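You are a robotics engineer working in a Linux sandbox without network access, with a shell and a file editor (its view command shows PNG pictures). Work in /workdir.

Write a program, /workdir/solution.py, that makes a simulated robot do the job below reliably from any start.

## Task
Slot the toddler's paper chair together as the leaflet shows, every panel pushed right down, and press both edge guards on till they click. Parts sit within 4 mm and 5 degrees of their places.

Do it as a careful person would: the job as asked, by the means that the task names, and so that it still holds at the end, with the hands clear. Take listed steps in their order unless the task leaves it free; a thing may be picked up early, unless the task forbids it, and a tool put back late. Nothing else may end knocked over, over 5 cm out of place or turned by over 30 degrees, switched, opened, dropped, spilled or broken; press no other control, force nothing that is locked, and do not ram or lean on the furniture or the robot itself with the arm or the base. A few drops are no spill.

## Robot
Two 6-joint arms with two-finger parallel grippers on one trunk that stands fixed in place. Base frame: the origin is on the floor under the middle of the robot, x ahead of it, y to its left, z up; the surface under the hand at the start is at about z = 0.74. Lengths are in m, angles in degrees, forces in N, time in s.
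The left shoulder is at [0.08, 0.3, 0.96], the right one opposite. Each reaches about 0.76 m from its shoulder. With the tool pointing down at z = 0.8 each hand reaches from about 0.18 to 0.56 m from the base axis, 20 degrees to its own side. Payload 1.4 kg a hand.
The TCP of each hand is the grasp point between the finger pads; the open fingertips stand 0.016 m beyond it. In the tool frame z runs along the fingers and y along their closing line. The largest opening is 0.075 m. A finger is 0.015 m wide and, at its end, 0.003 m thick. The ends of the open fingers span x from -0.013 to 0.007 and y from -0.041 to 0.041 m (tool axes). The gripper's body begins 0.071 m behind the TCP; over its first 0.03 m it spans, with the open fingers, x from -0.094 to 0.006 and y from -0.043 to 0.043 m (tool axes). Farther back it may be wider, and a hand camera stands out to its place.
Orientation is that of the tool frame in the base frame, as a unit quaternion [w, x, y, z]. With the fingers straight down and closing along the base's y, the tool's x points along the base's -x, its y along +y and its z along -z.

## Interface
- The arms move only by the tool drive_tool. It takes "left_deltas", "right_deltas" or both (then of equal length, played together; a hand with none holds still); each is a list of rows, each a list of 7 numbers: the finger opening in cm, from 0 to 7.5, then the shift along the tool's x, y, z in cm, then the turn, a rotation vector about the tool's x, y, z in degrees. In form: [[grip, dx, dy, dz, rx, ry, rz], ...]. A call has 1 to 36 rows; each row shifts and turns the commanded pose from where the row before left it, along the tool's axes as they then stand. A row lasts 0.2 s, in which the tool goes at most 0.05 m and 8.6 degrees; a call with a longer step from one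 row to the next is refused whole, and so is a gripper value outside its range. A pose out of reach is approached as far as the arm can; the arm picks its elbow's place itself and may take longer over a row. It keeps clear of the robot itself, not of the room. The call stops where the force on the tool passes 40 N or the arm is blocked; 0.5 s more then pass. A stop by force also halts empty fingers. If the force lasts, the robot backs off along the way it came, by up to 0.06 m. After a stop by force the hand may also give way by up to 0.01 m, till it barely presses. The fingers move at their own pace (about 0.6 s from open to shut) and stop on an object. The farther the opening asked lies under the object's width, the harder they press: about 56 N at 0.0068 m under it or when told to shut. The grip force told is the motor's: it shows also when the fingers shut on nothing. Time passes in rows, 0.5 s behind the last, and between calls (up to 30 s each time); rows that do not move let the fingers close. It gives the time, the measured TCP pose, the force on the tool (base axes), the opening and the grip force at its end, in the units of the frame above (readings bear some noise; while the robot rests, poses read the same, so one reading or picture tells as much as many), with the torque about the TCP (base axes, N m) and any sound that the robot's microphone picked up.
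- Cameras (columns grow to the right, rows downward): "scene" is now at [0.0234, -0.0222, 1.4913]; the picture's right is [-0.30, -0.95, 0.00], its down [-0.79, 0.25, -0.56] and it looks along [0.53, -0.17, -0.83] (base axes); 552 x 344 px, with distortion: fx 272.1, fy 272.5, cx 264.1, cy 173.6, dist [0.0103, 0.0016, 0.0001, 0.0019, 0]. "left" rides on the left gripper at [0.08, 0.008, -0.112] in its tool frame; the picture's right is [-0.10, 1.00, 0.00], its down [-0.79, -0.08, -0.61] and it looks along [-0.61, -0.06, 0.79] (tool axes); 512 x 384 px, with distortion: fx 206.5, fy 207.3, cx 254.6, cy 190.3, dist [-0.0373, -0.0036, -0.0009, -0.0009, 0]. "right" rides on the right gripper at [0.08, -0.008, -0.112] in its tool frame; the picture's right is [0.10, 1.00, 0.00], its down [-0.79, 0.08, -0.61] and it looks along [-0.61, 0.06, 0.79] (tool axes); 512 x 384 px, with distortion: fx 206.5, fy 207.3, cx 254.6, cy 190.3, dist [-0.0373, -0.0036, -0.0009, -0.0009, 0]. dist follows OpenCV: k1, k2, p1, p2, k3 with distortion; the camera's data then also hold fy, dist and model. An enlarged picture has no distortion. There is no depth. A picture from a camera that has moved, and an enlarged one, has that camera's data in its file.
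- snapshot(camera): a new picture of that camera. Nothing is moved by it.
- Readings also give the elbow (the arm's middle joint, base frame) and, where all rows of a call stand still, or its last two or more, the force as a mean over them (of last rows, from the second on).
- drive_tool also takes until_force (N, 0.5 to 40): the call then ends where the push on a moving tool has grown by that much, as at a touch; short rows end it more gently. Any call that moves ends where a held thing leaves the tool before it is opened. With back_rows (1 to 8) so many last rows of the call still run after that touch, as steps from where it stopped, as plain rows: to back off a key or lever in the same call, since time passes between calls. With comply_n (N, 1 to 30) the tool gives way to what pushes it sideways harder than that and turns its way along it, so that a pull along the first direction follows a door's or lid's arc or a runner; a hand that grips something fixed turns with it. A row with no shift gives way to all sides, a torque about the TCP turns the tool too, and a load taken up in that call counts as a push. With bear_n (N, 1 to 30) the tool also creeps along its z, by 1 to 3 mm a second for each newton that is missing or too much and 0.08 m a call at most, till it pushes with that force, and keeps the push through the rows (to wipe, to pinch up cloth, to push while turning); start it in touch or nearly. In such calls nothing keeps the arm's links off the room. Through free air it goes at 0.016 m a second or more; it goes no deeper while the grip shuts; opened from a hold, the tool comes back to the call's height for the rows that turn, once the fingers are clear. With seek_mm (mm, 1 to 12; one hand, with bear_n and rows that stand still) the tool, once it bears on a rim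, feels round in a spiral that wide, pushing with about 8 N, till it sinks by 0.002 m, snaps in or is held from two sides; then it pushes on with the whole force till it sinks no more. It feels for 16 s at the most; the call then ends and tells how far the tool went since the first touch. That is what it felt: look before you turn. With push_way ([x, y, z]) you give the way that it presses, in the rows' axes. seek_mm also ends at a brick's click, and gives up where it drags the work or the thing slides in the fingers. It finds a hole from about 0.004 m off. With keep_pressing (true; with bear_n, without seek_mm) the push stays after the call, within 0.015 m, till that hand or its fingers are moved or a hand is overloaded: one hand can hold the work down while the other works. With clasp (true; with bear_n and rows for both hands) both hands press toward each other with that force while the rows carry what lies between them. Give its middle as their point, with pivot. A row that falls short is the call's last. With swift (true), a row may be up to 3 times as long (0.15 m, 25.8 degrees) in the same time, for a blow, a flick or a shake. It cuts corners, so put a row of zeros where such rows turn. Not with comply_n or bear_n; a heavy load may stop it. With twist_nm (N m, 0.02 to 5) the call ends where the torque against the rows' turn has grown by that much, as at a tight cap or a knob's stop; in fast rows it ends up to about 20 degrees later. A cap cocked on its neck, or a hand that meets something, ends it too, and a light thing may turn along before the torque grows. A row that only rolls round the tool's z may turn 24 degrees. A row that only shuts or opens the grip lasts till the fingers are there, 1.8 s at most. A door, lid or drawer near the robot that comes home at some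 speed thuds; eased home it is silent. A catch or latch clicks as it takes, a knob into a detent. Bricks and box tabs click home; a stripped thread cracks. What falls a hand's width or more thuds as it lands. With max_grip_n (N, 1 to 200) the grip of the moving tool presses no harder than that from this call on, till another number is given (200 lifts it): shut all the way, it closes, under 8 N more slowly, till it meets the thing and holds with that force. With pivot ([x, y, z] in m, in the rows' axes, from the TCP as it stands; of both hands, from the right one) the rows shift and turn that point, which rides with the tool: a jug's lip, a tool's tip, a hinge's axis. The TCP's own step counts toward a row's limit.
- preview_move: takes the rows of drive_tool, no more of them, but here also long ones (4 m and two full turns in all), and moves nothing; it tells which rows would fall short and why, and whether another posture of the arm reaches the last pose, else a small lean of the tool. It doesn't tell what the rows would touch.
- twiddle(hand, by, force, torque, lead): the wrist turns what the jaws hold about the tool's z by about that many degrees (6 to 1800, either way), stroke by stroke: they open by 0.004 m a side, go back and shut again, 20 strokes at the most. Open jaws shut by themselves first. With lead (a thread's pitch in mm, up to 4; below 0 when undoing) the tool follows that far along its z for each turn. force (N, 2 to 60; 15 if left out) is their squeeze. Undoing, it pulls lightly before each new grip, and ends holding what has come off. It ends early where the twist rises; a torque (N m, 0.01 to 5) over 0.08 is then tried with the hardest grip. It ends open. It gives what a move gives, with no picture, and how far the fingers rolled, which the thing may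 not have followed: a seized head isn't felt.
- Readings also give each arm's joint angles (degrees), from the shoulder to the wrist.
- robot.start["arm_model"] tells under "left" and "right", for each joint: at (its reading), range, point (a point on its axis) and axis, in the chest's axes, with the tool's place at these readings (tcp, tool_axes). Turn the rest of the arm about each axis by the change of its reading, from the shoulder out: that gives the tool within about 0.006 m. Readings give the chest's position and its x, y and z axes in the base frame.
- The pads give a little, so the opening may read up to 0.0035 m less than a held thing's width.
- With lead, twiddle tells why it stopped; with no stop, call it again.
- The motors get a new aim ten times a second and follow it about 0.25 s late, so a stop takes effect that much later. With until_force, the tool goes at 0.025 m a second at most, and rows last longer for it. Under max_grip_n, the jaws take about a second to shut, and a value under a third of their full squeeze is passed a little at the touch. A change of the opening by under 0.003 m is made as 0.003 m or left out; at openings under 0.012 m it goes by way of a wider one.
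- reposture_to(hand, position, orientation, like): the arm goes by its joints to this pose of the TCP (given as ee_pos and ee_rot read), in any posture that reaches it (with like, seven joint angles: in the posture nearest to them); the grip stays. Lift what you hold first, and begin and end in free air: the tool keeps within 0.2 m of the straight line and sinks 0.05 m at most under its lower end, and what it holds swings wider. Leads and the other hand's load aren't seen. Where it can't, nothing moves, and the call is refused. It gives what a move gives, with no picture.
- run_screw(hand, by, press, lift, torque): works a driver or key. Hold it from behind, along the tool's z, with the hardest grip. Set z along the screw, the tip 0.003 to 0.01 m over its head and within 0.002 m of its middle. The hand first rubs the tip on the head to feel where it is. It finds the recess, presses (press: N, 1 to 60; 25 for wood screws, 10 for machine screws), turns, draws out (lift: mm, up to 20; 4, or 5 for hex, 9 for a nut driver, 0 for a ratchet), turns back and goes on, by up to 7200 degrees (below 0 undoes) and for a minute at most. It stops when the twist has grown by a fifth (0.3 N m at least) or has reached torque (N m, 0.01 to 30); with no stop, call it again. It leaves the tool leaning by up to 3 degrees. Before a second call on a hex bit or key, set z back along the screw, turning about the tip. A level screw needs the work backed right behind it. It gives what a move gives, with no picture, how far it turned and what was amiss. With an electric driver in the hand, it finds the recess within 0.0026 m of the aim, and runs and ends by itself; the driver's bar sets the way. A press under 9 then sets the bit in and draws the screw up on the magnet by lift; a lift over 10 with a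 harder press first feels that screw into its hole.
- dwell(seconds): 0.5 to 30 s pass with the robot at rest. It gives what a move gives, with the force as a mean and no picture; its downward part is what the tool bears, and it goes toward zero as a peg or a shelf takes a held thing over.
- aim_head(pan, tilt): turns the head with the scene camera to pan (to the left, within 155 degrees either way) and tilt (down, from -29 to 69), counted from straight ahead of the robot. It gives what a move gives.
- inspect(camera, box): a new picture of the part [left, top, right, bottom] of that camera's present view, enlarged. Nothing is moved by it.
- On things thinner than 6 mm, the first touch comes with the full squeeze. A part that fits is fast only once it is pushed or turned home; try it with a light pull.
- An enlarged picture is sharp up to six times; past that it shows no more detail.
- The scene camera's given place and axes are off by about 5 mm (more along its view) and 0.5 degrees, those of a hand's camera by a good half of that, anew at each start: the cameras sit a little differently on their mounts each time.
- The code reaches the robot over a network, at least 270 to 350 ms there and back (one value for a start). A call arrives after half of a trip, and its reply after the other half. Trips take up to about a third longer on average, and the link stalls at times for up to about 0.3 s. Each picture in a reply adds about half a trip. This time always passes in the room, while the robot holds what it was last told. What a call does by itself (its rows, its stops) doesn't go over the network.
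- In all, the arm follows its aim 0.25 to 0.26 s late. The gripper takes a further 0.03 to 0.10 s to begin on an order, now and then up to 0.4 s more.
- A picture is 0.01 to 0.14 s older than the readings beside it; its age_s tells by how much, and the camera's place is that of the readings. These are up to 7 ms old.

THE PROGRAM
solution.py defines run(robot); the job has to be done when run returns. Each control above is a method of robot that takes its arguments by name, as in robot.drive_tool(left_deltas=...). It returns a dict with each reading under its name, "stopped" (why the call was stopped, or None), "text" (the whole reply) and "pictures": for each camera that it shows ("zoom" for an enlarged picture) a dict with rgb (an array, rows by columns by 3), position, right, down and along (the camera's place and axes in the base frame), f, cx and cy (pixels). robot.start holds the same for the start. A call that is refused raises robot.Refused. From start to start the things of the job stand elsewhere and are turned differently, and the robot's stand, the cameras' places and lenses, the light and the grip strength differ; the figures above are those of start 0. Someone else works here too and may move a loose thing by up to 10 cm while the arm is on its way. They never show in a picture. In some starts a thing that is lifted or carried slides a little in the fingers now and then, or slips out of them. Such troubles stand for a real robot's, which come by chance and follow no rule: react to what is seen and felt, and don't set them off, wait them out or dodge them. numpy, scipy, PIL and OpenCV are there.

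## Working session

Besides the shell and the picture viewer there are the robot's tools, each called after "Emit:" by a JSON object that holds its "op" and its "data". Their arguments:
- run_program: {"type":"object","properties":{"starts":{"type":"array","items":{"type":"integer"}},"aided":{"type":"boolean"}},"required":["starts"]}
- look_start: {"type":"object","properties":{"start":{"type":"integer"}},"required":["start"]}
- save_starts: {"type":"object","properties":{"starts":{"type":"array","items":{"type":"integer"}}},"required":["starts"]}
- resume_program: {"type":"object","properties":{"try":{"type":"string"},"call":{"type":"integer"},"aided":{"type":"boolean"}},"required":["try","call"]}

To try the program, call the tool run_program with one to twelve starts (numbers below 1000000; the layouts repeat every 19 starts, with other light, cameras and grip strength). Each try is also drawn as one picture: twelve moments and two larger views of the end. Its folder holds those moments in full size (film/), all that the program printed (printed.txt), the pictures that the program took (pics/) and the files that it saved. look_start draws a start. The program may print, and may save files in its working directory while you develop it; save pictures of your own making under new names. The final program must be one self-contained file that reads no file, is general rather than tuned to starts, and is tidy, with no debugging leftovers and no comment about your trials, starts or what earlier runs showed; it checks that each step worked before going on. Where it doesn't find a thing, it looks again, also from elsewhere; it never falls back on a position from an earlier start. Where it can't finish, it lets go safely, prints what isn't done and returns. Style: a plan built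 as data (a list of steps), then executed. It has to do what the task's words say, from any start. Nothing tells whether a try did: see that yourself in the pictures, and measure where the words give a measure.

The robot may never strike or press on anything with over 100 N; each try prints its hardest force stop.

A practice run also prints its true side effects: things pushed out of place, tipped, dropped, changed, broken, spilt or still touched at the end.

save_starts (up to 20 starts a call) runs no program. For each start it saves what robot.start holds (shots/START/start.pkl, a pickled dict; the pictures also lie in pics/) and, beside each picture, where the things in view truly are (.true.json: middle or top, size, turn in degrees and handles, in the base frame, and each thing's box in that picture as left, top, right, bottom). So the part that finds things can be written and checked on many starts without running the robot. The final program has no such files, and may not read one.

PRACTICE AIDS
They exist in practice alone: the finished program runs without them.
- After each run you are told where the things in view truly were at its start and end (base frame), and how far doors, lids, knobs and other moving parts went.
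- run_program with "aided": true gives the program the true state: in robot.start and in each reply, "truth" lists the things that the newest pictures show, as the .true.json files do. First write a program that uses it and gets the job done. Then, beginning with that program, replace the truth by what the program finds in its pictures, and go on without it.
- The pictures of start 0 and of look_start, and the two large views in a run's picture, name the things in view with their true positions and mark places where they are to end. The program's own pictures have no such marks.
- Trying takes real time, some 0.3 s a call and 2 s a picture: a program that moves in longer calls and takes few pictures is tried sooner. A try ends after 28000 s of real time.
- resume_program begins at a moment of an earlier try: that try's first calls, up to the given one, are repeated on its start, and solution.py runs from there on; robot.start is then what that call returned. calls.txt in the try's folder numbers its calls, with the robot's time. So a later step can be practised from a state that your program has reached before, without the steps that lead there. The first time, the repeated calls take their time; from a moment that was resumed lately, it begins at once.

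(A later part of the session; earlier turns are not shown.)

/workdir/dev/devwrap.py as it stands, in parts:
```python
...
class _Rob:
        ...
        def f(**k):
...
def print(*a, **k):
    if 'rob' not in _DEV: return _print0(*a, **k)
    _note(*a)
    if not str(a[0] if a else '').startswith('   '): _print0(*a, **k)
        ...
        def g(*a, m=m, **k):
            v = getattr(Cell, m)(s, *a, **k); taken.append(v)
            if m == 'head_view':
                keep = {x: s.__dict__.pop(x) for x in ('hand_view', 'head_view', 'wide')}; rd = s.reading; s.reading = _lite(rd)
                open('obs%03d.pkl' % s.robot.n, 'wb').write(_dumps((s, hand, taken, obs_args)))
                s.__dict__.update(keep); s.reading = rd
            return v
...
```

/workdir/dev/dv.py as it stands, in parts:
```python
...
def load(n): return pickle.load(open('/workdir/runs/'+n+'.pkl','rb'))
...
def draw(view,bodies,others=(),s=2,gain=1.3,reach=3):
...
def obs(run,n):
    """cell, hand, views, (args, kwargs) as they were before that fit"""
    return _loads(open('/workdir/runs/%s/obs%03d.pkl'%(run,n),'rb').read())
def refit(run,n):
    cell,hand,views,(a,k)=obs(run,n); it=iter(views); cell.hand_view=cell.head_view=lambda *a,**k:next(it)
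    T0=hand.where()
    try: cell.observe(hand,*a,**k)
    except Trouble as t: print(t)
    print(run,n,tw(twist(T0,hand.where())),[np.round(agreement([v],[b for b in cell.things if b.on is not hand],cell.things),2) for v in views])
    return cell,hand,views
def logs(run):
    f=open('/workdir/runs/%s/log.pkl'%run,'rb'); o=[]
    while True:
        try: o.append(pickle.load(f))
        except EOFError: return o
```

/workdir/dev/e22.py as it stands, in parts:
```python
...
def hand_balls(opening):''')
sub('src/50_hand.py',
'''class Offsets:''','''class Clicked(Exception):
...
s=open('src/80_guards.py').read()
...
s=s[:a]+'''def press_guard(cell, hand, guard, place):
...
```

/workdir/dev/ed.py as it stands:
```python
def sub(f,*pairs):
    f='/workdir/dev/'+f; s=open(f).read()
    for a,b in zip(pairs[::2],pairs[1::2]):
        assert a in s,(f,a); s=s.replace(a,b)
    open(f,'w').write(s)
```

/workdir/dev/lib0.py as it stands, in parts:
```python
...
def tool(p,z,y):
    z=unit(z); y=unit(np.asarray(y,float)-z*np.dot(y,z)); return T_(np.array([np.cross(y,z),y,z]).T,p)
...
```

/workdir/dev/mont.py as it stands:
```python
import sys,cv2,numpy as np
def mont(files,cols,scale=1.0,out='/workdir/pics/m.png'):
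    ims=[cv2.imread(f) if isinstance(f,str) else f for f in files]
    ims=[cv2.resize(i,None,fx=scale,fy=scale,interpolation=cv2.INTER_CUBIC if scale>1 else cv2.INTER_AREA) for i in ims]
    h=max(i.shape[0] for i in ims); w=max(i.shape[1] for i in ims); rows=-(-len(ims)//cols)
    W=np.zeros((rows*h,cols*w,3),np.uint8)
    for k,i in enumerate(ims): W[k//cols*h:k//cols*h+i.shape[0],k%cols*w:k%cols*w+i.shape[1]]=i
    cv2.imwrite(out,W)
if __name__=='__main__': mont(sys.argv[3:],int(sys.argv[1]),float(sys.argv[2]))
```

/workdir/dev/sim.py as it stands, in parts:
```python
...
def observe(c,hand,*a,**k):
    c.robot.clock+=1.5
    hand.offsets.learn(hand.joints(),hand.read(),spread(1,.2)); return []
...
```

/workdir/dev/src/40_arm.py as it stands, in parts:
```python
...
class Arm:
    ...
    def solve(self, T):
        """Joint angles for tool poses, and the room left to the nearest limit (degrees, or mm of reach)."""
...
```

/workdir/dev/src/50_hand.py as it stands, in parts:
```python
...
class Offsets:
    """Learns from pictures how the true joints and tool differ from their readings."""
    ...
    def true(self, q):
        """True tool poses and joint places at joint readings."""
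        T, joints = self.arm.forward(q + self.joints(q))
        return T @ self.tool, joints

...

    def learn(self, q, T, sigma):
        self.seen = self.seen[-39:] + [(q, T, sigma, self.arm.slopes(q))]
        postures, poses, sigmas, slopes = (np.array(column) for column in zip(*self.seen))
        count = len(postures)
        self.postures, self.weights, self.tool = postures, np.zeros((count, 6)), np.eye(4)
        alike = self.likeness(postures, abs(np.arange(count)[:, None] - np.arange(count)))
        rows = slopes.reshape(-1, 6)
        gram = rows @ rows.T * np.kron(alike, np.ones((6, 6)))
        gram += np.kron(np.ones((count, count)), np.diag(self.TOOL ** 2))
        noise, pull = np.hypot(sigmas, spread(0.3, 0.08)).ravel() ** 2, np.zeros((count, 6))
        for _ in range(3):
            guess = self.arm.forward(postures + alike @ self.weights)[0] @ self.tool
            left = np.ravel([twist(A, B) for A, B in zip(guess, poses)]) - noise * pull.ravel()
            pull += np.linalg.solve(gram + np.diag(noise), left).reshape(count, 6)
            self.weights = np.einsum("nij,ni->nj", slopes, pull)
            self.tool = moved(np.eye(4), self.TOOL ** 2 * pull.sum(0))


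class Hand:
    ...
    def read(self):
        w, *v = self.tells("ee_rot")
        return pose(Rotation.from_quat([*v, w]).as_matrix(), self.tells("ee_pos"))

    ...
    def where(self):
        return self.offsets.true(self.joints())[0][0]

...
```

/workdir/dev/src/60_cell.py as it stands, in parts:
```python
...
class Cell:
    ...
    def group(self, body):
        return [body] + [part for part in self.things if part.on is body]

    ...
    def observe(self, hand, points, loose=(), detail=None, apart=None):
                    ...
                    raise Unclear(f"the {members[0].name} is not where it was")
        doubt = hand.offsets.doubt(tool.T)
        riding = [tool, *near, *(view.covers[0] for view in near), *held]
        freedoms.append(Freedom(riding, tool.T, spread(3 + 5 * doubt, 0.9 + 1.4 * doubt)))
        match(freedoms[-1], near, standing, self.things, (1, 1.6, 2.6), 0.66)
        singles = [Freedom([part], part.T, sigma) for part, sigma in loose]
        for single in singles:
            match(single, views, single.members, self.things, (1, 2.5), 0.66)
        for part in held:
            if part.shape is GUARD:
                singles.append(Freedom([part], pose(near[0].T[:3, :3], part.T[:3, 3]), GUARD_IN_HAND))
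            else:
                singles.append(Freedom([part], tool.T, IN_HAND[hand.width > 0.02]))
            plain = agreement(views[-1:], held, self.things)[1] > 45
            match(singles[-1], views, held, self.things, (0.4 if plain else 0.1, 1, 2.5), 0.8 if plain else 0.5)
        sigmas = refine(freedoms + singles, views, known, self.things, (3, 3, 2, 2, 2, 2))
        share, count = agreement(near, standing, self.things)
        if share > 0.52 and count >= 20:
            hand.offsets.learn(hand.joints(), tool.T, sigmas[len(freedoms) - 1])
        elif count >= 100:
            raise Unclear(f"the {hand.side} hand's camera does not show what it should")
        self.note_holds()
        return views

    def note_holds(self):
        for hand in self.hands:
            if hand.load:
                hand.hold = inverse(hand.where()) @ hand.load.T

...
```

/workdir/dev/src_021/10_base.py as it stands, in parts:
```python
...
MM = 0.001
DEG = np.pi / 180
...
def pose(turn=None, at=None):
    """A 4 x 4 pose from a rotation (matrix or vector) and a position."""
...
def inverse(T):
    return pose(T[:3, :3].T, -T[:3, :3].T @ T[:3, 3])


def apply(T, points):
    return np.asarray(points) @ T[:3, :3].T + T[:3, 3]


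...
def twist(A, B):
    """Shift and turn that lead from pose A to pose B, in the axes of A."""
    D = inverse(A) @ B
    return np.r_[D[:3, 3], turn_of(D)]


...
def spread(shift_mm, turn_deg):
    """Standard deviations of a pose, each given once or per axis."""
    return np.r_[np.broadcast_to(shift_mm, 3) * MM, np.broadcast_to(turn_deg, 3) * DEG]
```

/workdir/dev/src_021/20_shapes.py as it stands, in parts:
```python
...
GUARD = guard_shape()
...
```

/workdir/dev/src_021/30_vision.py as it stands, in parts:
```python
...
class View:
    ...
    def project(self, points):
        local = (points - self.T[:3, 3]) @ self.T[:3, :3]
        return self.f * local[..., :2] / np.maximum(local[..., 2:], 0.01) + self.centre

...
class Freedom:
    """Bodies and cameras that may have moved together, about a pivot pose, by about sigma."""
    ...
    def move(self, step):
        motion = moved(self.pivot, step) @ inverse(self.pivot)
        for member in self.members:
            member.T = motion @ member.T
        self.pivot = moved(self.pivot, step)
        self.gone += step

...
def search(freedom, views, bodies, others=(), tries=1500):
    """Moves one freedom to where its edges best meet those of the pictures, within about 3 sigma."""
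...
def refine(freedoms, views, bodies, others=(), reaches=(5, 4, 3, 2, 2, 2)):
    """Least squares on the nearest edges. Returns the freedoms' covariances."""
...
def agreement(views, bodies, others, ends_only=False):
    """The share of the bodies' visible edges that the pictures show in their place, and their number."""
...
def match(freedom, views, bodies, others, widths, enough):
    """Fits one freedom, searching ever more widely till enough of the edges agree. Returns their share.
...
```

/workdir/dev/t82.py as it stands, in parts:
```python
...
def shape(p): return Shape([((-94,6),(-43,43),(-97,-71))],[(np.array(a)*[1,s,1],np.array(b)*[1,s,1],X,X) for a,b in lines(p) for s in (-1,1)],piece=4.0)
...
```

```bash
cd /workdir/dev; cat src/30_vision.py | sed -n 1,342p
```

```text
# ---------------------------------------------------------------- fitting outlines to pictures

DIRECTIONS = 12
COLOURS = {  # log red / green, log green / blue, and how far each may be off
    "brown": (0.17, 0.28, 0.11, 0.14), "red": (0.58, 0.62, 0.22, 0.3), "yellow": (0.2, 1.0, 0.18, 0.35),
    "green": (-0.5, 0.37, 0.2, 0.2), "grey": (0.0, -0.03, 0.07, 0.1)}


def camera_pose(picture):
    axes = np.array([picture["right"], picture["down"], picture["along"]]).T
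    return pose(Rotation.from_matrix(axes).as_matrix(), picture["position"])


class View:
    """An undistorted picture, its camera's pose and the bodies that may hide something in it."""

    def __init__(self, picture, T, covers=()):
        self.T, self.covers = T, list(covers)
        self.f, self.centre = picture["f"], np.array([picture["cx"], picture["cy"]])
        self.rgb = picture["rgb"]
        if "dist" in picture:
            lens = np.array([[self.f, 0, picture["cx"]], [0, picture["fy"], picture["cy"]], [0, 0, 1]])
            even = lens.copy()
            even[1, 1] = self.f
            self.rgb = cv2.undistort(self.rgb, lens, np.array(picture["dist"]), None, even)
        self.size = np.array(self.rgb.shape[1::-1])
        self.tones = cv2.GaussianBlur(np.log(self.rgb.astype(np.float32) + 12), (0, 0), 0.8)
        self.maps = {}

    def project(self, points):
        local = (points - self.T[:3, 3]) @ self.T[:3, :3]
        return self.f * local[..., :2] / np.maximum(local[..., 2:], 0.01) + self.centre

    def rays(self, pixels):
        slopes = (np.reshape(pixels, (-1, 2)) - self.centre) / self.f
        return np.c_[slopes, np.ones(len(slopes))] @ self.T[:3, :3].T

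    def on_level(self, pixels, z):
        rays = self.rays(pixels)
        return self.T[:3, 3] + rays * (z - self.T[2, 3]) / rays[:, 2:]

    def box_round(self, points, most):
        """The part of the picture that shows these points, enlarged at most so many times."""
        pixels = self.project(points)
        half = self.size / 2 * np.clip(((np.ptp(pixels, axis=0) + 12) / self.size).max(), 1 / most, 1)
        middle = ((pixels.max(0) + pixels.min(0)) / 2).clip(half, self.size - half)
        return np.r_[middle - half, middle + half].astype(int).tolist()

    def holds(self, pixels, margin=3):
        return ((pixels > margin) & (pixels < self.size - 1 - margin)).all(-1)

    def colour_map(self, colour):
        if colour not in self.maps:
            warm, pale, warm_off, pale_off = COLOURS[colour]
            r, g, b = cv2.split(self.tones)
            unlike = ((r - g - warm) / warm_off) ** 2 + ((g - b - pale) / pale_off) ** 2
            self.maps[colour] = np.exp(-0.5 * unlike ** 2)
        return self.maps[colour]

    def blank(self, colour, bodies, z):
        """Takes out of a colour's map what the bodies cover of a level."""
        pixels = np.argwhere(self.colour_map(colour) > 0.02)[:, ::-1]
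        columns, rows = pixels[hidden(self.on_level(pixels, z), self.T[:3, 3], bodies)].T
        self.maps[colour][rows, columns] = 0

    def at(self, layer, points):
        pixels = np.clip(self.project(points) + 0.5, 0, self.size - 1).astype(int)
        return layer[pixels[..., 1], pixels[..., 0]]

    def colour_at(self, colour, points):
        return self.at(self.colour_map(colour), points)

    def edge_maps(self, blur):
        """For each direction, how strongly the picture shows an edge that runs that way."""
        if 0 not in self.maps:
            gx, gy = (cv2.Sobel(self.tones, cv2.CV_32F, *d, scale=1 / 8) for d in ((1, 0), (0, 1)))
            layers = []
            for angle in np.arange(DIRECTIONS) * np.pi / DIRECTIONS:
                c, s = np.cos(angle), np.sin(angle)
                line = cv2.warpAffine(np.outer(np.arange(9) == 4, np.ones(9)).astype(np.float32),
                                      cv2.getRotationMatrix2D((4, 4), -angle / DEG, 1), (9, 9))
                step = cv2.filter2D(cv2.addWeighted(gy, c, gx, -s, 0), -1, line / line.sum())
                step = np.sqrt(cv2.transform(step * step, np.ones((1, 3))))
                layers.append(step * step / (step * step + 0.04 ** 2))
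            layers = np.array(layers)
            self.maps[0] = layers - 0.7 * layers.mean(0)
        if blur not in self.maps:
            self.maps[blur] = np.array([np.pad(cv2.GaussianBlur(m, (0, 0), blur)[1:-1, 1:-1], 1) for m in self.maps[0]])
        return self.maps[blur]

    def profiles(self, pixels, halves, reach):
        """Edge strength across each piece of edge, in half pixels from -reach to reach."""
        normals = unit(halves) @ [[0, 1], [-1, 0]]
        steps = np.arange(-reach - 1.5, reach + 1.6, 0.5)
        grid = (pixels[:, None, None] + normals[:, None, None] * steps[:, None, None]
                + halves[:, None, None] * np.linspace(-1, 1, 7)[:, None])
        grid = grid.reshape(len(pixels), -1, 2).astype(np.float32)
        strips = cv2.remap(self.tones, grid, None, cv2.INTER_LINEAR, borderMode=cv2.BORDER_REPLICATE)
        strips = strips.reshape(len(pixels), len(steps), 7, 3)
        tone = np.concatenate([strips.mean(2), 1.5 * strips[..., 0].std(2)[..., None]], axis=2)
        return normals, np.linalg.norm(tone[:, 4:] - tone[:, :-4], axis=2) / 2


class Freedom:
    """Bodies and cameras that may have moved together, about a pivot pose, by about sigma."""

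    def __init__(self, members, pivot, sigma):
        self.members, self.pivot, self.sigma = list(members), pose(turn_of(pivot), pivot[:3, 3]), sigma
        self.gone, self.home = np.zeros(6), self.pivot

    def move_to(self, pivot):
        self.move(twist(self.pivot, pivot))
        self.gone = twist(self.home, self.pivot)

    def move(self, step):
        motion = moved(self.pivot, step) @ inverse(self.pivot)
        for member in self.members:
            member.T = motion @ member.T
        self.pivot = moved(self.pivot, step)
        self.gone += step

    def sign(self, body, view):
        return (body in self.members) - (view in self.members)


def hidden(points, eye, bodies):
    """Which points have a box of one of the bodies between them and the eye."""
    result = np.zeros(len(points), bool)

    def crosses(start, ray, length, boxes):
        near, far = np.full((len(start), len(boxes)), body.shape.skin), length[:, None]
        for k in range(3):
            a, b = ((boxes[:, end, k] - start[:, k, None]) / ray[:, k, None] for end in (0, 1))
            near, far = np.maximum(near, np.minimum(a, b)), np.minimum(far, np.maximum(a, b))
        return (near < far).any(1)

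    for body in dict.fromkeys(bodies):
        local = inverse(body.T)
        start = apply(local, points)
        ray = apply(local, eye) - start
        length = np.linalg.norm(ray, axis=1)
        ray = ray / length[:, None] + 1e-9
        near = np.flatnonzero(~result & crosses(start, ray, length, body.shape.hull[None]))
        result[near] = crosses(start[near], ray[near], length[near], body.shape.boxes + [[0.2 * MM], [-0.2 * MM]])
    return result


def seen_edges(view, body, bodies, margin=3):
    """Indices of the body's pieces of edge that the view should show."""
    shape, eye = body.shape, view.T[:3, 3]
    points = apply(body.T, shape.middle)
    pixels = view.project(points)
    toward = unit(apply(inverse(body.T), eye) - shape.middle)
    facing = (shape.faces * toward[:, None]).sum(2).max(1) > 0.02
    ahead = (points - eye) @ view.T[:3, 2] > 0.03
    long = np.linalg.norm(view.project(apply(body.T, shape.middle + shape.half)) - pixels, axis=1) > 0.7
    index = np.flatnonzero(facing & ahead & long & view.holds(pixels, margin))
    return index[~hidden(points[index], eye, list(bodies) + view.covers)]


def edge_score(view, points, angles, blur):
    """Mean edge strength under candidate sets of points (candidates, points, 3)."""
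    pixels = np.clip(view.project(points) + 0.5, 0, view.size - 1).astype(int)
    layer = np.round(angles * DIRECTIONS / np.pi).astype(int) % DIRECTIONS
    return view.edge_maps(blur)[layer, pixels[..., 1], pixels[..., 0]].mean(-1)


def search(freedom, views, bodies, others=(), tries=1500):
    """Moves one freedom to where its edges best meet those of the pictures, within about 3 sigma."""
    random = np.random.default_rng(0)
    groups = []
    for view in views:
        parts = [(freedom.sign(b, view), b, seen_edges(view, b, [*bodies, *others]))
                 for b in bodies if freedom.sign(b, view)]
        if sum(len(index) for *_, index in parts) < 12:
            continue
        points = np.vstack([apply(b.T, b.shape.middle[index]) for _, b, index in parts])
        tips = np.vstack([apply(b.T, (b.shape.middle + b.shape.half)[index]) for _, b, index in parts])
        way = view.project(tips) - view.project(points)
        angles = np.arctan2(way[:, 1], way[:, 0]) % np.pi
        alike = np.cos(2 * (angles[:, None] - angles[None, ::4])) > 0.8
        rarity = 1 / np.sqrt(1 + alike.sum(1))
        pick = random.choice(len(points), min(220, len(points)), replace=False, p=rarity / rarity.sum())
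        groups.append((view, parts[0][0], apply(inverse(freedom.pivot), points[pick]), angles[pick]))
    if not groups:
        return

    def score(steps, blur):
        turns = Rotation.from_rotvec(steps[:, 3:]).as_matrix()
        total = -0.004 * (((steps + freedom.gone) / freedom.sigma) ** 2).sum(1)
        for view, sign, points, angles in groups:
            if sign > 0:
                points = points @ turns.transpose(0, 2, 1) + steps[:, None, :3]
            else:
                points = (points - steps[:, None, :3]) @ turns
            total += edge_score(view, apply(freedom.pivot, points), angles, blur) * min(1, len(angles) / 120)
        return total

    steps = random.normal(size=(tries, 6)) * freedom.sigma - freedom.gone
    steps[0] = 0
    for blur, keep, scatter in ((4, 60, 0.4), (4, 40, 0.25), (2, 25, 0.15), (2, 15, 0.08), (1, 8, 0.04)):
        best = steps[np.argsort(-score(steps, blur))[:keep]]
        children = best[random.integers(keep, size=tries // 3)]
        mixed = (best[random.integers(keep, size=len(children))] - best[random.integers(keep, size=len(children))])
        steps = np.vstack([best, children + random.normal(size=children.shape) * freedom.sigma * scatter * 0.5
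                           + mixed * random.random((len(children), 1)) * 0.6])
    freedom.move(steps[score(steps, 1).argmax()])


def refine(freedoms, views, bodies, others=(), reaches=(5, 4, 3, 2, 2, 2)):
    """Least squares on the nearest edges. Returns the freedoms' covariances."""
    sigma = np.concatenate([f.sigma for f in freedoms])
    everything = [*bodies, *others]
    for k, reach in enumerate(reaches):
        if k in (0, 3):
            seen = [(view, body, seen_edges(view, body, everything)) for view in views for body in bodies
                    if any(f.sign(body, view) for f in freedoms)]
        normal = np.diag(sigma ** -2.0)
        right = -np.concatenate([f.gone for f in freedoms]) / sigma ** 2
        for view, body, index in seen:
            if not len(index):
                continue
            points, normals, offsets, weights = edge_offsets(view, body, index, reach)
            local = (points - view.T[:3, 3]) @ view.T[:3, :3]
            slope = np.c_[normals, -(normals * local[:, :2]).sum(1) / local[:, 2]] * view.f / local[:, 2:]
            slope = slope @ view.T[:3, :3].T
            rows = np.hstack([f.sign(body, view) * np.hstack([slope @ f.pivot[:3, :3], np.cross(
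                points - f.pivot[:3, 3], slope) @ f.pivot[:3, :3]]) for f in freedoms])
            weights = weights / (1 + (offsets / (0.35 * reach)) ** 2) / 1.2 ** 2
            normal += rows.T @ (rows * weights[:, None])
            right += rows.T @ (offsets * weights)
        step = np.linalg.solve(normal, right)
        for k, freedom in enumerate(freedoms):
            freedom.move(step[6 * k:6 * k + 6])
    return np.sqrt(np.diag(np.linalg.inv(normal))).reshape(-1, 6)


def edge_offsets(view, body, index, reach):
    """For pieces of edge: their places, their normals in the picture, how far off the picture's edge is, its weight."""
    points = apply(body.T, body.shape.middle[index])
    pixels = view.project(points)
    halves = view.project(apply(body.T, (body.shape.middle + body.shape.half)[index])) - pixels
    normals, strength = view.profiles(pixels, halves, reach)
    before, here, after = strength[:, :-2], strength[:, 1:-1], strength[:, 2:]
    steps = np.arange(-reach, reach + 0.1, 0.5)
    clear = here ** 2 / (here ** 2 + 0.04 ** 2) * ((here > before) & (here >= after) & (here > 0.015))
    rows, best = np.arange(len(index)), (clear * np.sqrt(here) * np.exp(-(steps / reach) ** 2)).argmax(1)
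    before, here, after = before[rows, best], here[rows, best], after[rows, best]
    peak = 0.25 * (after - before) / np.maximum(2 * here - before - after, 1e-6)
    return points, normals, steps[best] + peak * (clear[rows, best] > 0), clear[rows, best]


def agreement(views, bodies, others, ends_only=False):
    """The share of the bodies' visible edges that the pictures show in their place, and their number."""
    hits = []
    for view, body in itertools.product(views, bodies):
        index = seen_edges(view, body, [body, *(b for b in others if b is not body)])
        index = index[body.shape.at_end[index]] if ends_only else index
        if len(index):
            _, _, offsets, weights = edge_offsets(view, body, index, 3)
            hits += list((abs(offsets) < 1.1) & (weights > 0.25))
    return (np.mean(hits) if hits else 0.0), len(hits)


def match(freedom, views, bodies, others, widths, enough):
    """Fits one freedom, searching ever more widely till enough of the edges agree. Returns their share.

    A wider search has to do clearly better to be believed.
    """
    best, sigma = None, freedom.sigma
    for width in widths:
        freedom.move_to(freedom.home)
        freedom.sigma = sigma * width
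        if width >= 1:
            search(freedom, views, bodies, others, int(1500 * width))
        refine([freedom], views, bodies, others, (3, 2, 2))
        share, count = agreement(views, bodies, [*bodies, *others])
        if best is None or share > best[0] + 0.05 + 3 / max(count, 1):
            best = share, freedom.pivot, freedom.sigma
        if best[0] >= enough:
            break
    freedom.move_to(best[1])
    freedom.sigma = best[2]
    return best[0]


def slide(view, body, others, most=0.015, step=0.5 * MM):
    """Moves a painted board along its length to where its ends and notches best bound the paint in a picture."""
    (low, high), boxes, eye = body.shape.hull, body.shape.boxes, view.T[:3, 3]
    face = np.sign(apply(inverse(body.T), eye)[1]) * high[1]
    grid = np.array([(x, face, z) for z in np.arange(low[2] + 3 * MM, high[2] - 2 * MM, 2 * MM)
                     for x in np.arange(low[0] - most, high[0] + most, step)])
    inside = ((grid[:, None] >= boxes[:, 0]) & (grid[:, None] <= boxes[:, 1]))[..., ::2].all(2).any(1)
    points = apply(body.T, grid)
    shown = view.holds(view.project(points)) & ~hidden(points, eye, [b for b in others if b is not body] + view.covers)
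    if (shown & inside).any():
        hues = np.diff(view.at(view.tones, points))
        unlike = np.linalg.norm(hues - np.median(hues[shown & inside], axis=0), axis=1)
        votes = np.clip((0.24 - unlike) / 0.1, -1, 1) * shown
        count = int(most / step)
        best = max(range(-count, count + 1), key=lambda k: np.roll(inside, k) @ votes - 0.03 * k * k)
        body.T = body.T @ shift(X * best * step)


def sweep(view, bodies, xs, ys, yaws, others=(), plain=None, roll=0.0):
    """Yields distinct poses on a level grid for the first body, with the rest riding on it, the likeliest first.

    They are clear of the others; plain gives points on the body that should all look equally bright.
    """
    home = [b.T for b in bodies]
    rides = [pose(X * roll) @ inverse(home[0]) @ T for T in home]
    places = np.array(list(itertools.product(xs, ys, [home[0][2, 3]])))
    middle = places.mean(0)
    random, scores = np.random.default_rng(0), []
    for yaw in yaws:
        for body, ride in zip(bodies, rides):
            body.T = pose(Z * yaw, middle) @ ride
        seen = [(b, seen_edges(view, b, bodies, margin=-1000)) for b in bodies]
        points = np.vstack([apply(b.T, b.shape.middle[index]) for b, index in seen])
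        way = view.project(np.vstack([apply(b.T, (b.shape.middle + b.shape.half)[index]) for b, index in seen]))
        way -= view.project(points)
        pick = random.permutation(len(points))[:160]
        offsets, count = (places - middle)[:, None], max(8, 48 // len(bodies))
        colour = np.mean([view.colour_at(b.colour, apply(b.T, b.shape.inside[:count]) + offsets).mean(1)
                          for b in bodies], axis=0)
        score, likely = 0.3 * colour, colour > 0.5 * colour.max()
        score[likely] += edge_score(view, points[pick] + offsets[likely], np.arctan2(*way[pick].T[::-1]), 2)
        if plain is not None:
            score[likely] -= view.at(view.tones[..., 1], apply(bodies[0].T, plain) + offsets[likely]).std(1)
        scores.append(score)
    for body, T in zip(bodies, home):
        body.T = T
    found = []
    for k in np.argsort(-np.ravel(scores))[:4000]:
        T = pose(Z * yaws[k // len(places)], places[k % len(places)])
        inside = apply(T @ rides[0], bodies[0].shape.inside)[None]
        distinct = all((abs(twist(T, other)[[0, 1, 5]]) > [0.06, 0.018, 0.15]).any() for other in found)
        if distinct and clearance(inside, np.zeros(inside.shape[1]), others)[0] > 0:
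            found.append(T)
            yield T @ rides[0]
```

```bash
cd /workdir/dev; grep -n "obs 7[5-9]\|press\|lowered" /workdir/runs/021_start115/notes.txt | tail -22 | cut -c1-190; cat > t85.py <<'E'
from dv import *
import dv
cell,hand,views,(a,k)=obs('021_start115',775); H0=hand.hold; g=hand.load
print(tw(twist(hand.where()@hand.hold,g.T)))
def crop(v,g,s):
    im=draw(v,[g],cell.things,s=s); c=v.project(g.T[:3,3][None])[0]*s; r=200
    x,y=int(c[0]),int(c[1]); im=cv2.copyMakeBorder(im,r,r,r,r,0); x=np.clip(x,0,im.shape[1]-2*r); y=np.clip(y,0,im.shape[0]-2*r)
    return im[y:y+2*r,x:x+2*r]
A=[crop(v,g,s) for v,s in zip(views,(4,1.5,3))]
cell,hand,views=refit('021_start115',775); print(tw(twist(inverse(H0),inverse(hand.hold)))); g=hand.load
B=[crop(v,g,s) for v,s in zip(views,(4,1.5,3))]
cv2.imwrite('/workdir/pics/m.png',np.vstack([np.hstack(A),np.hstack(B)]))
print(tw(twist(np.eye(4),H0)),'|',tw(twist(np.eye(4),hand.hold)))
E
python3 t85.py
```

```text
226:   lowered 19 [-0.4  0.3 19.9  0.3  0.  -0. ]
254:   lowered 50 [ 0.7 -0.4 53.9  0.   0.2 -0.1]
255:   lowered 30 [ 0.3  0.1 29.7  0.4  0.1  0.4]
256:   lowered 19 [-0.1  0.3 19.6 -0.2 -0.  -0. ]
284:   lowered 72 [ 0.1 -1.  71.9  0.2  0.   0.1]
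285:   lowered 52 [-1.1  0.  52.1 -0.1 -0.4  0.1]
286:   lowered 36 [ 0.6  0.3 35.6 -0.3 -0.1  0. ]
287:   lowered 19 [-0.8 -0.4 18.8  0.   0.1  0.1]
332:   lowered 18 [ 1.1 -0.2 15.6  0.   0.4  0. ]
333:   lowered 15 [-0.2  1.  13.2 -0.   0.5  0. ]
334:   lowered 1 [ 0.4  0.1  1.4 -0.1  0.   0.1]
338:   press on [-0.   0.   1.  -0.1  0.2  0. ] [0.0, 0.0, -0.1] 
339:   press 27 [-0.7  0.3  1.2  0.3 -0.1 -0.2] [0.6, 0.8, 0.5] 
343:   press on [-0.6  0.3  1.1  0.3  0.1 -0.2] [0.6, 0.8, 0.5] 
347:   press on [-0.6  0.2  2.1 -0.4  0.3  0. ] [-0.2, 0.8, -0.5] 
349:   press 33 [ 8.4  1.9  0.8 -0.2 -1.4  0. ] [1.4, -1.3, 1.4] snap
362:obs 756 l hand 1.4 -0.2 3.2 -0.3 -0.1 0.4 | hold  | all 0.63/932 0.91/352 part 0.81/63 0.00/0 | fr 8.7 0.7 -
363:obs 761 l hand -0.3 -0.1 1.3 -0.2 -0.1 -0.1 | hold  | all 0.72/831 0.91/363 part 0.76/49 0.00/0 | fr 0.1 -0.0 
365:obs 775 l hand 7.4 -1.2 0.7 -0.3 0.7 -0.2 | hold 0.5 -1.4 12.8 2.0 11.0 0.2 | all 0.98/52 0.76/129 part 0.69/94 0.00/0 | fr 0.5 -0.0 
366:obs 778 r hand 1.6 -1.6 -2.9 0.4 0.7 0.1 | hold  | all 0.81/541 0.85/146 part 0.09/11 0.00/0 | fr -0.4 -0.3
374:obs 790 l hand 1.3 4.1 -1.4 -0.2 1.1 0.1 | hold -3.5 0.8 -2.9 0.1 1.9 -0.2 | all 0.66/163 0.81/163 part 0.59/58 0.00/0 | fr 0.1 -0.3 
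375:obs 793 r hand -0.6 0.2 0.8 0.0 0.0 0.0 | hold  | all 0.81/560 0.82/197 part 0.35/20 0.00/0 | fr -0.2 0.1 
0.0 0.0 0.0 0.0 0.0 0.0
021_start115 775 7.4 -1.2 0.7 -0.3 0.7 -0.2 [array([ 0.98, 52.  ]), array([0., 0.]), array([  0.76, 129.  ])]
0.5 -1.4 12.8 2.0 10.9 0.2
2.6 -0.0 11.4 146.9 0.0 -104.0 | 2.3 1.3 -1.0 154.8 -2.1 -88.8
```

View /workdir/pics/m.png

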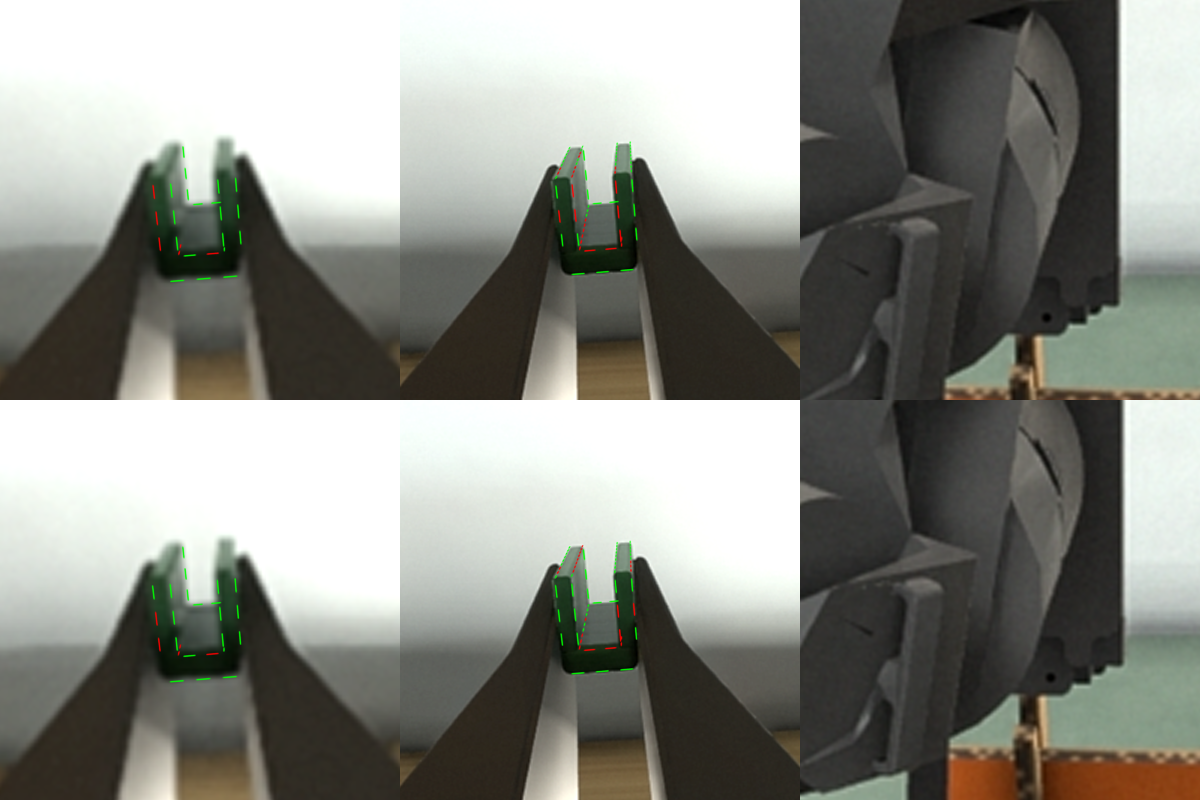

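```bash
cd /workdir/dev; cat > t85.py <<'E'
from dv import *
import dv
m0=dv.match
def m(f,views,bodies,others,widths,enough):
    a=agreement(views,bodies,[*bodies,*others]); r=m0(f,views,bodies,others,widths,enough)
    print('  match',f.members[0].name if hasattr(f.members[0],'name') else '',np.round(a,2),'->',np.round(agreement(views,bodies,[*bodies,*others]),2),tw(f.gone),'sig',tw(f.sigma)); return r
dv.match=m
l0=Offsets.learn
def l(s,q,T,sig):
    print('  learn sig',tw(sig),'asked',tw(twist(s.true(q)[0][0],T))); l0(s,q,T,sig); print('  left',tw(twist(s.true(q)[0][0],T)))
Offsets.learn=l
cell,hand,views=refit('021_start115',775)
ims=[draw(views[0],[b for b in cell.things],s=1.3)]
cell,hand,views,_=obs('021_start115',775)
ims.append(draw(views[0],[b for b in cell.things],s=1.3))
cv2.imwrite('/workdir/pics/m.png',np.hstack(ims[::-1]))
E
python3 t85.py
```

```text
  match frame [  0.78 129.  ] -> [  0.78 129.  ] 0.5 -0.0 0.0 -0.0 -0.0 0.1 sig 1.8 1.8 0.3 0.0 0.0 0.4
  match tool [ 0.47 66.  ] -> [ 0.74 65.  ] 5.6 1.1 -10.0 0.3 -5.6 0.2 sig 16.7 16.7 16.7 4.8 4.8 4.8
  match guard [ 0.67 94.  ] -> [ 0.67 94.  ] -0.2 0.1 -0.0 -0.0 0.0 0.0 sig 0.2 0.2 0.1 0.1 0.1 0.1
  learn sig 1.4 2.2 4.5 2.5 1.7 0.3 asked 9.3 -0.1 -12.0 -2.3 -10.2 -0.4
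  left 2.0 1.2 -12.7 -2.0 -10.9 -0.2
021_start115 775 7.4 -1.2 0.7 -0.3 0.7 -0.2 [array([ 0.98, 52.  ]), array([0., 0.]), array([  0.76, 129.  ])]
```

View /workdir/pics/m.png

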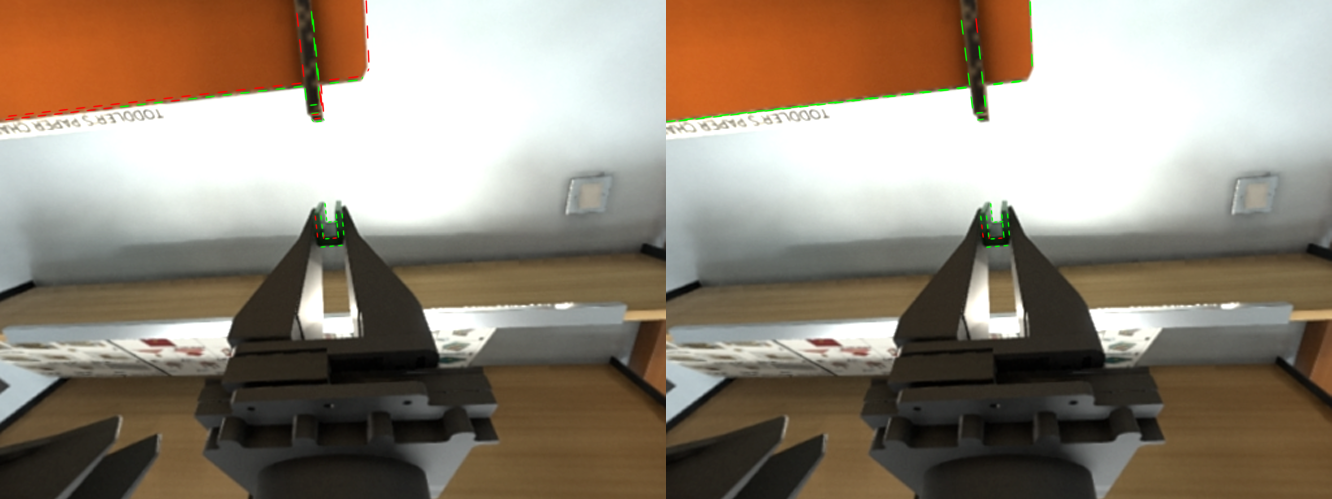

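```bash
cd /workdir/dev; grep -n "refine(\|\.learn(" src/*.py sim.py | grep -v "def "; cat src/10_base.py | sed -n 1,73p; cat t72.py
```

```text
src/30_vision.py:276:        refine([freedom], views, bodies, others, (3, 2, 2))
src/60_cell.py:137:        sigmas = refine(freedoms + singles, views, known, self.things, (3, 3, 2, 2, 2, 2))
src/60_cell.py:140:            hand.offsets.learn(hand.joints(), tool.T, sigmas[len(freedoms) - 1])
src/60_cell.py:180:            refine([fine, Freedom([view], view.T, self.head_spread())], [view], group)
src/60_cell.py:208:        refine(freedoms, views, self.group(self.frame) + self.group(self.stand), reaches=(7, 6, 5, 4, 3, 2, 2, 2))
src/60_cell.py:227:            refine([freedom], [view], [channel], self.things)
sim.py:36:    hand.offsets.learn(hand.joints(),hand.read(),spread(1,.2)); return []
"""Slots the toddler's paper chair together and presses its two edge guards on.

Every part is found by fitting its outline to pictures of the head and hand cameras.
The same fit tells where a hand and what it holds truly are, and steers them.
"""
import collections
import contextlib
import functools
import itertools

import cv2
import numpy as np
from scipy.spatial.transform import Rotation

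cv2.setNumThreads(1)

MM = 0.001
DEG = np.pi / 180
X, Y, Z = np.eye(3)


# ---------------------------------------------------------------- poses

def pose(turn=None, at=None):
    """A 4 x 4 pose from a rotation (matrix or vector) and a position."""
    T = np.eye(4)
    if turn is not None:
        turn = np.asarray(turn, float)
        T[:3, :3] = turn if turn.ndim == 2 else cv2.Rodrigues(turn)[0]
    if at is not None:
        T[:3, 3] = at
    return T


def shift(at):
    return pose(None, at)


def inverse(T):
    return pose(T[:3, :3].T, -T[:3, :3].T @ T[:3, 3])


def apply(T, points):
    return np.asarray(points) @ T[:3, :3].T + T[:3, 3]


def turn_of(T):
    return Rotation.from_matrix(T[:3, :3]).as_rotvec()


def twist(A, B):
    """Shift and turn that lead from pose A to pose B, in the axes of A."""
    D = inverse(A) @ B
    return np.r_[D[:3, 3], turn_of(D)]


def moved(T, step):
    return T @ pose(step[3:], step[:3])


def heading(T):
    return np.arctan2(T[1, 0], T[0, 0])


def unit(v):
    return v / np.maximum(np.linalg.norm(v, axis=-1, keepdims=True), 1e-12)


def spread(shift_mm, turn_deg):
    """Standard deviations of a pose, each given once or per axis."""
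    return np.r_[np.broadcast_to(shift_mm, 3) * MM, np.broadcast_to(turn_deg, 3) * DEG]


from dv import *
run=sys.argv[1]; a,b=map(int,sys.argv[2:4]); side=sys.argv[4]; key=sys.argv[5]
for n,name,k,r,cmd in logs(run):
    if a<=n<=b and name=='drive_tool' and r.get('truth'):
        f=[t for t in r['truth'] if 'frame' in t['name']]; s=sorted([t for t in r['truth'] if key in t['name']],key=lambda t:-t['centre'][2])[:1]
        print(n,[x[0]+str(len(y)) for x,y in k.items() if 'deltas' in x],np.array(r.get(side+'_ee_pos',[0])),r.get(side+'_contact_force'),r.get(side+'_opening'),[(t['centre'],t['yaw'],t['tilt']) for t in f+s],r.get('stopped') or '')
```

```bash
cd /workdir/dev; cp -r src src_022pre; cat > e23.py <<'E'
from ed import sub
sub('src/10_base.py','import numpy as np\n','import numpy as np\nfrom scipy.linalg import block_diag\n')
sub('src/30_vision.py','''    return np.sqrt(np.diag(np.linalg.inv(normal))).reshape(-1, 6)
''','''    return [np.linalg.inv(normal)[k:k + 6, k:k + 6] for k in range(0, len(sigma), 6)]
''')
sub('src/50_hand.py','''    def learn(self, q, T, sigma):
        self.seen = self.seen[-39:] + [(q, T, sigma, self.arm.slopes(q))]
        postures, poses, sigmas, slopes = (''','''    def learn(self, q, T, covariance):
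        self.seen = self.seen[-39:] + [(q, T, covariance, self.arm.slopes(q))]
        postures, poses, covariances, slopes = (''',
'''        noise, pull = np.hypot(sigmas, spread(0.3, 0.08)).ravel() ** 2, np.zeros((count, 6))
''','''        noise, pull = block_diag(*(covariances + np.diag(spread(0.3, 0.08) ** 2))), np.zeros((count, 6))
''','''- noise * pull.ravel()
            pull += np.linalg.solve(gram + np.diag(noise), left)''','''- noise @ pull.ravel()
            pull += np.linalg.solve(gram + noise, left)''')
sub('src/60_cell.py','''        for part in held:
            if part.shape is GUARD:''','''        plain = agreement(views[-1:], held, self.things)[1] > 45
        for part in held:
            if part.shape is GUARD:''','''            plain = agreement(views[-1:], held, self.things)[1] > 45
            match(singles[-1]''','''            match(singles[-1]''',
'''        sigmas = refine(freedoms + singles''','''        covariances = refine(freedoms + singles''',
'''tool.T, sigmas[len(freedoms) - 1])''','''tool.T, covariances[len(freedoms) - 1])''',
'''does not show what it should")
        self.note_holds()''','''does not show what it should")
        if held and not plain:  # a load that the hand's camera alone shows stays with the tool where the fit is not believed
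            unlearnt = twist(tool.T, hand.where())
            size = max(np.linalg.norm(unlearnt * [1, 1, 1, 0.1, 0.1, 0.1]), 1.5 * MM)
            Freedom(held, tool.T, None).move(unlearnt * (1 - 1.5 * MM / size))
        self.note_holds()''')
sub('sim.py',"hand.read(),spread(1,.2))","hand.read(),np.diag(spread(1,.2)**2))")
E
python3 e23.py; cat > t86.py <<'E'
import sys
from dv import *
import dv
def ns(dirn):
    g={'__name__':'m'}
    for f in sorted(glob.glob(dirn+'/[1-9]*.py')): exec(compile(open(f).read(),f,'exec'),g)
    exec(open('devwrap.py').read(),g); g['Cell'].observe=g['_observe0']; return g
OLD=ns('src_022pre'); NEW=ns('src')
def fit(g,f,new):
    cell,hand,views,(a,k)=g['_loads'](open(f,'rb').read())
    if new: hand.offsets.seen=[(q,T,np.diag(s**2),sl) for q,T,s,sl in hand.offsets.seen]
    it=iter(views); cell.hand_view=cell.head_view=lambda *a,**k:next(it)
    P0=inverse(cell.frame.T)@hand.load.T; H0=hand.hold
    try: cell.observe(hand,*a,**k)
    except g['Trouble'] as t: print(t)
    return P0,inverse(cell.frame.T)@hand.load.T,twist(H0,hand.hold)
import re
for run in sys.argv[1:]:
    L={n:r for n,name,k,r,c in logs(run)}
    notes=open('/workdir/runs/%s/notes.txt'%run).read()
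    n0=int(re.findall(r'checkpoint 13 call (\d+)',notes)[0])
    for m in re.finditer(r'obs (\d+) . hand [^|]*\| hold -?\d.*',notes):
        n=int(m.group(1))
        if n<n0: continue
        f='/workdir/runs/%s/obs%03d.pkl'%(run,n)
        tr=[t for j in (n-2,n-1,n) for t in L[j].get('truth') or []]
        fr=[t for t in tr if 'frame' in t['name']]; gs=[t for t in tr if 'guard' in t['name']]
        if not fr or not gs: continue
        F=inverse(pose(Z*(fr[0]['yaw']+90)*DEG,[*fr[0]['centre'][:2],.74]))
        P0,Po,ho=fit(OLD,f,0); _,Pn,hn=fit(NEW,f,1)
        t=min((apply(F,g['centre']) for g in gs),key=lambda p:np.linalg.norm(p-P0[:3,3]))
        print(run[4:],n,'z%d'%(t[2]*1e3),*['%s %s'%(k,((P[:3,3]-t)*1e3).round(1)) for k,P in (('pre',P0),('old',Po),('new',Pn))],'dturn %.1f'%(np.linalg.norm(twist(Po,Pn)[3:])/DEG),flush=True)
E
(python3 t86.py 021_start115 021_start99 > o1.txt 2>&1 &) ; python3 t86.py 021_start123 021_start103 > o2.txt 2>&1; sleep 20; cat o1.txt o2.txt | cut -c1-130
```

```text
start115 636 z202 pre [-1.2 -0.3  3.4] old [0.2 1.4 0.3] new [0.2 1.4 0.3] dturn 0.0
start115 642 z186 pre [1.  1.2 1.9] old [0.3 1.3 1.4] new [0.3 1.3 1.4] dturn 0.0
start115 671 z391 pre [ 2.3 -0.3 -0.2] old [-1.3 -1.2  0. ] new [-1.3 -1.2  0. ] dturn 0.0
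start115 682 z363 pre [-0.1 -1.   1.2] old [0.7 0.4 0.3] new [0.7 0.4 0.3] dturn 0.0
start115 691 z367 pre [-0.   0.3 -0.4] old [-0.2 -0.2 -0. ] new [-0.2 -0.2 -0. ] dturn 0.0
start115 740 z200 pre [6.7 0.9 1.7] old [ 0.1  0.5 -1. ] new [ 0.1  0.5 -1. ] dturn 0.0
start115 744 z192 pre [ 0.4  0.3 -0.2] old [ 0.4  0.1 -0.6] new [ 0.4  0.1 -0.6] dturn 0.0
start115 775 z395 pre [2.7 0.3 0.5] old [-11.2   0.1  -2.4] new [ 2.6  0.3 -2. ] dturn 9.7
start115 790 z381 pre [-4.9 -2.1  7.9] old [-5.7  1.3  3.3] new [-6.7  1.6  3.2] dturn 0.6
start99 557 z201 pre [-7.1  4.5  5. ] old [-2.1  3.2 -0.4] new [-2.1  3.2 -0.4] dturn 0.0
start99 561 z189 pre [-0.4  2.2  0.7] old [0.9 0.3 0.6] new [0.9 0.3 0.6] dturn 0.0
start99 590 z387 pre [-0.5 -0.7  4.8] old [-2.8 -1.6 -0.2] new [-2.8 -1.6 -0.2] dturn 0.0
start99 601 z365 pre [-0.2 -2.  -0.5] old [-0.4 -0.5 -1.3] new [-0.4 -0.5 -1.3] dturn 0.0
start99 651 z203 pre [7.9 1.  3.1] old [-0.1 -0.7  1.9] new [-0.2 -0.1  1.9] dturn 0.1
start99 656 z189 pre [ 1.1 -0.1  2.6] old [-0.8 -0.1  1.8] new [-0.8 -0.1  1.8] dturn 0.0
start99 688 z393 pre [ 2.3  0.2 -0.8] old [2.7 0.5 1.1] new [0.8 0.7 1.3] dturn 0.8
start99 697 z368 pre [ 2.6  1.4 -1.4] old [-1.3  0.3 -0.9] new [-1.3  0.3 -0.9] dturn 0.0
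start99 708 z367 pre [-0.3 -0.1 -0.5] old [-1.2  0.3 -0.3] new [-1.2  0.3 -0.3] dturn 0.0
start123 608 z201 pre [ -4.2 -11.    5.9] old [ 0.5 -0.9 -0.2] new [ 0.5 -0.9 -0.2] dturn 0.0
start123 612 z188 pre [ 1.1 -2.  -0.8] old [ 0.9 -0.2  0.6] new [ 0.9 -0.2  0.6] dturn 0.0
start123 639 z387 pre [1.4 3.8 0.9] old [ 6.   0.7 -0.6] new [ 3.1  0.9 -0.1] dturn 1.3
start123 650 z366 pre [ 1.2 -1.6  2. ] old [3.  0.9 0.4] new [1.3 0.9 0.6] dturn 1.0
start123 692 z201 pre [ -8.4 -12.8  -0.5] old [-0.5  0.1  1.7] new [-0.5  0.1  1.7] dturn 0.0
start123 696 z189 pre [-0.8 -1.1 -0.4] old [-0.9 -0.2 -0.2] new [-0.9 -0.2 -0.2] dturn 0.0
start123 720 z393 pre [ 3.3 -0.4  3.2] old [2.7 0.5 0.3] new [3.  0.1 0.4] dturn 1.0
start123 731 z364 pre [-0.2  2.2  0.4] old [ 0.3  0.5 -0.2] new [ 0.3  0.5 -0.2] dturn 0.0
start123 742 z366 pre [ 0.9  0.3 -0.1] old [0.5 1.  0.1] new [0.5 1.  0.1] dturn 0.0
start123 758 z373 pre [-0.   2.4 -2.5] old [ 0.4  1.3 -0.4] new [ 0.4  1.3 -0.4] dturn 0.0
start123 773 z359 pre [-0.1  0.2 -0.4] old [-0.5  0.1 -0.6] new [-0.5  0.1 -0.6] dturn 0.0
start123 788 z369 pre [ 0.6 -1.4 -1.7] old [ 0.6 -0.  -1.2] new [ 0.6 -0.  -1.2] dturn 0.0
start123 803 z368 pre [ 0.9 -0.4 -1.5] old [ 0.3 -0.6 -1.2] new [ 0.3 -0.6 -1.2] dturn 0.0
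start123 818 z366 pre [ 0.8 -0.6  1.8] old [-0.5  0.6  0. ] new [-0.5  0.6  0. ] dturn 0.0
start123 843 z385 pre [-0.9  1.   0.5] old [ 1.2  0.8 -0.2] new [ 1.2  0.8 -0.2] dturn 0.0
start123 854 z364 pre [0.5 2.  0.6] old [0.3 0.6 0.6] new [0.3 0.6 0.6] dturn 0.0
start123 891 z383 pre [-0.7 13.5  4.8] old [ 0.7 14.5 12.9] new [-1.6 10.8 13.3] dturn 1.1
start103 542 z201 pre [-0.7  2.2  0.4] old [-1.   0.5  0.2] new [-1.   0.5  0.2] dturn 0.0
start103 546 z189 pre [-0.   1.  -0.3] old [-1.2 -0.  -0.7] new [-1.2 -0.  -0.7] dturn 0.0
start103 578 z395 pre [ 8.5 -0.6 -1.6] old [ 7.1 -0.7  4.3] new [ 2.4 -1.7  4. ] dturn 2.2
start103 589 z367 pre [-1.   1.5  0.6] old [-7.6 -0.9  2.5] new [-7.3 -1.1  2.3] dturn 0.5
start103 600 z372 pre [-8.2 -0.5  0. ] old [-6.1 -0.9 -0. ] new [-6.1 -0.9 -0. ] dturn 0.0
start103 609 z366 pre [-0.4 -1.7  0.1] old [-3.6 -0.3  3.1] new [-3.4 -0.4  3. ] dturn 0.4
start103 646 z202 pre [-0.5  5.3  2.7] old [-1.7 -0.4 -1. ] new [-1.7 -0.1 -0.9] dturn 0.1
start103 651 z191 pre [ 0.6  1.1 -1.2] old [-0.9 -0.1 -1.1] new [-0.9 -0.1 -1.1] dturn 0.0
start103 677 z393 pre [ 2.5 -2.1  0.6] old [-0.2 -0.4  0.9] new [-0.2 -0.4  0.9] dturn 0.0
start103 688 z365 pre [1.1 0.6 0.6] old [ 6.1 -0.7 -0.7] new [ 4.6 -0.7 -0.4] dturn 0.7
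```

```bash
cd /workdir/dev; python3 - <<'E'
s=open('t86.py').read()
s=s.replace("if n<n0: continue","if n>=n0: continue\n        cnt+=1\n        pm=re.search(r'part \\S+ \\S+/(\\d+)',m.group(0)); am=re.search(r'all \\S+/(\\d+)',m.group(0))\n        if int(pm.group(1))>50 and int(am.group(1))>250 and cnt%8: continue")
s=s.replace("import re\n","import re\ncnt=0\n").replace("if 'guard' in t['name']]","if any(k in t['name'] for k in ('bar','rib','chan','slat'))]")
open('t87.py','w').write(s)
E
(timeout 400 python3 t87.py 021_start115 021_start99 > o1.txt 2>&1 &) ; timeout 400 python3 t87.py 021_start123 021_start103 > o2.txt 2>&1; sleep 15; cat o1.txt o2.txt | python3 -c "
import sys,re,numpy as np
n=0;E=[]
for l in sys.stdin:
    v=[np.array(x.split(),float) for x in re.findall(r'\[([^\]]*)\]',l)]
    if len(v)<3: print(l[:100]); continue
    n+=1;E.append([np.linalg.norm(x) for x in v])
    if np.linalg.norm(v[1]-v[2])>.5: print(l[:130].rstrip())
print(n,np.median(E,0),np.mean(E,0))"
```

```text
60 [2.39891985 1.5952679  1.5952679 ] [2.6705482  1.93856248 1.93856248]
```

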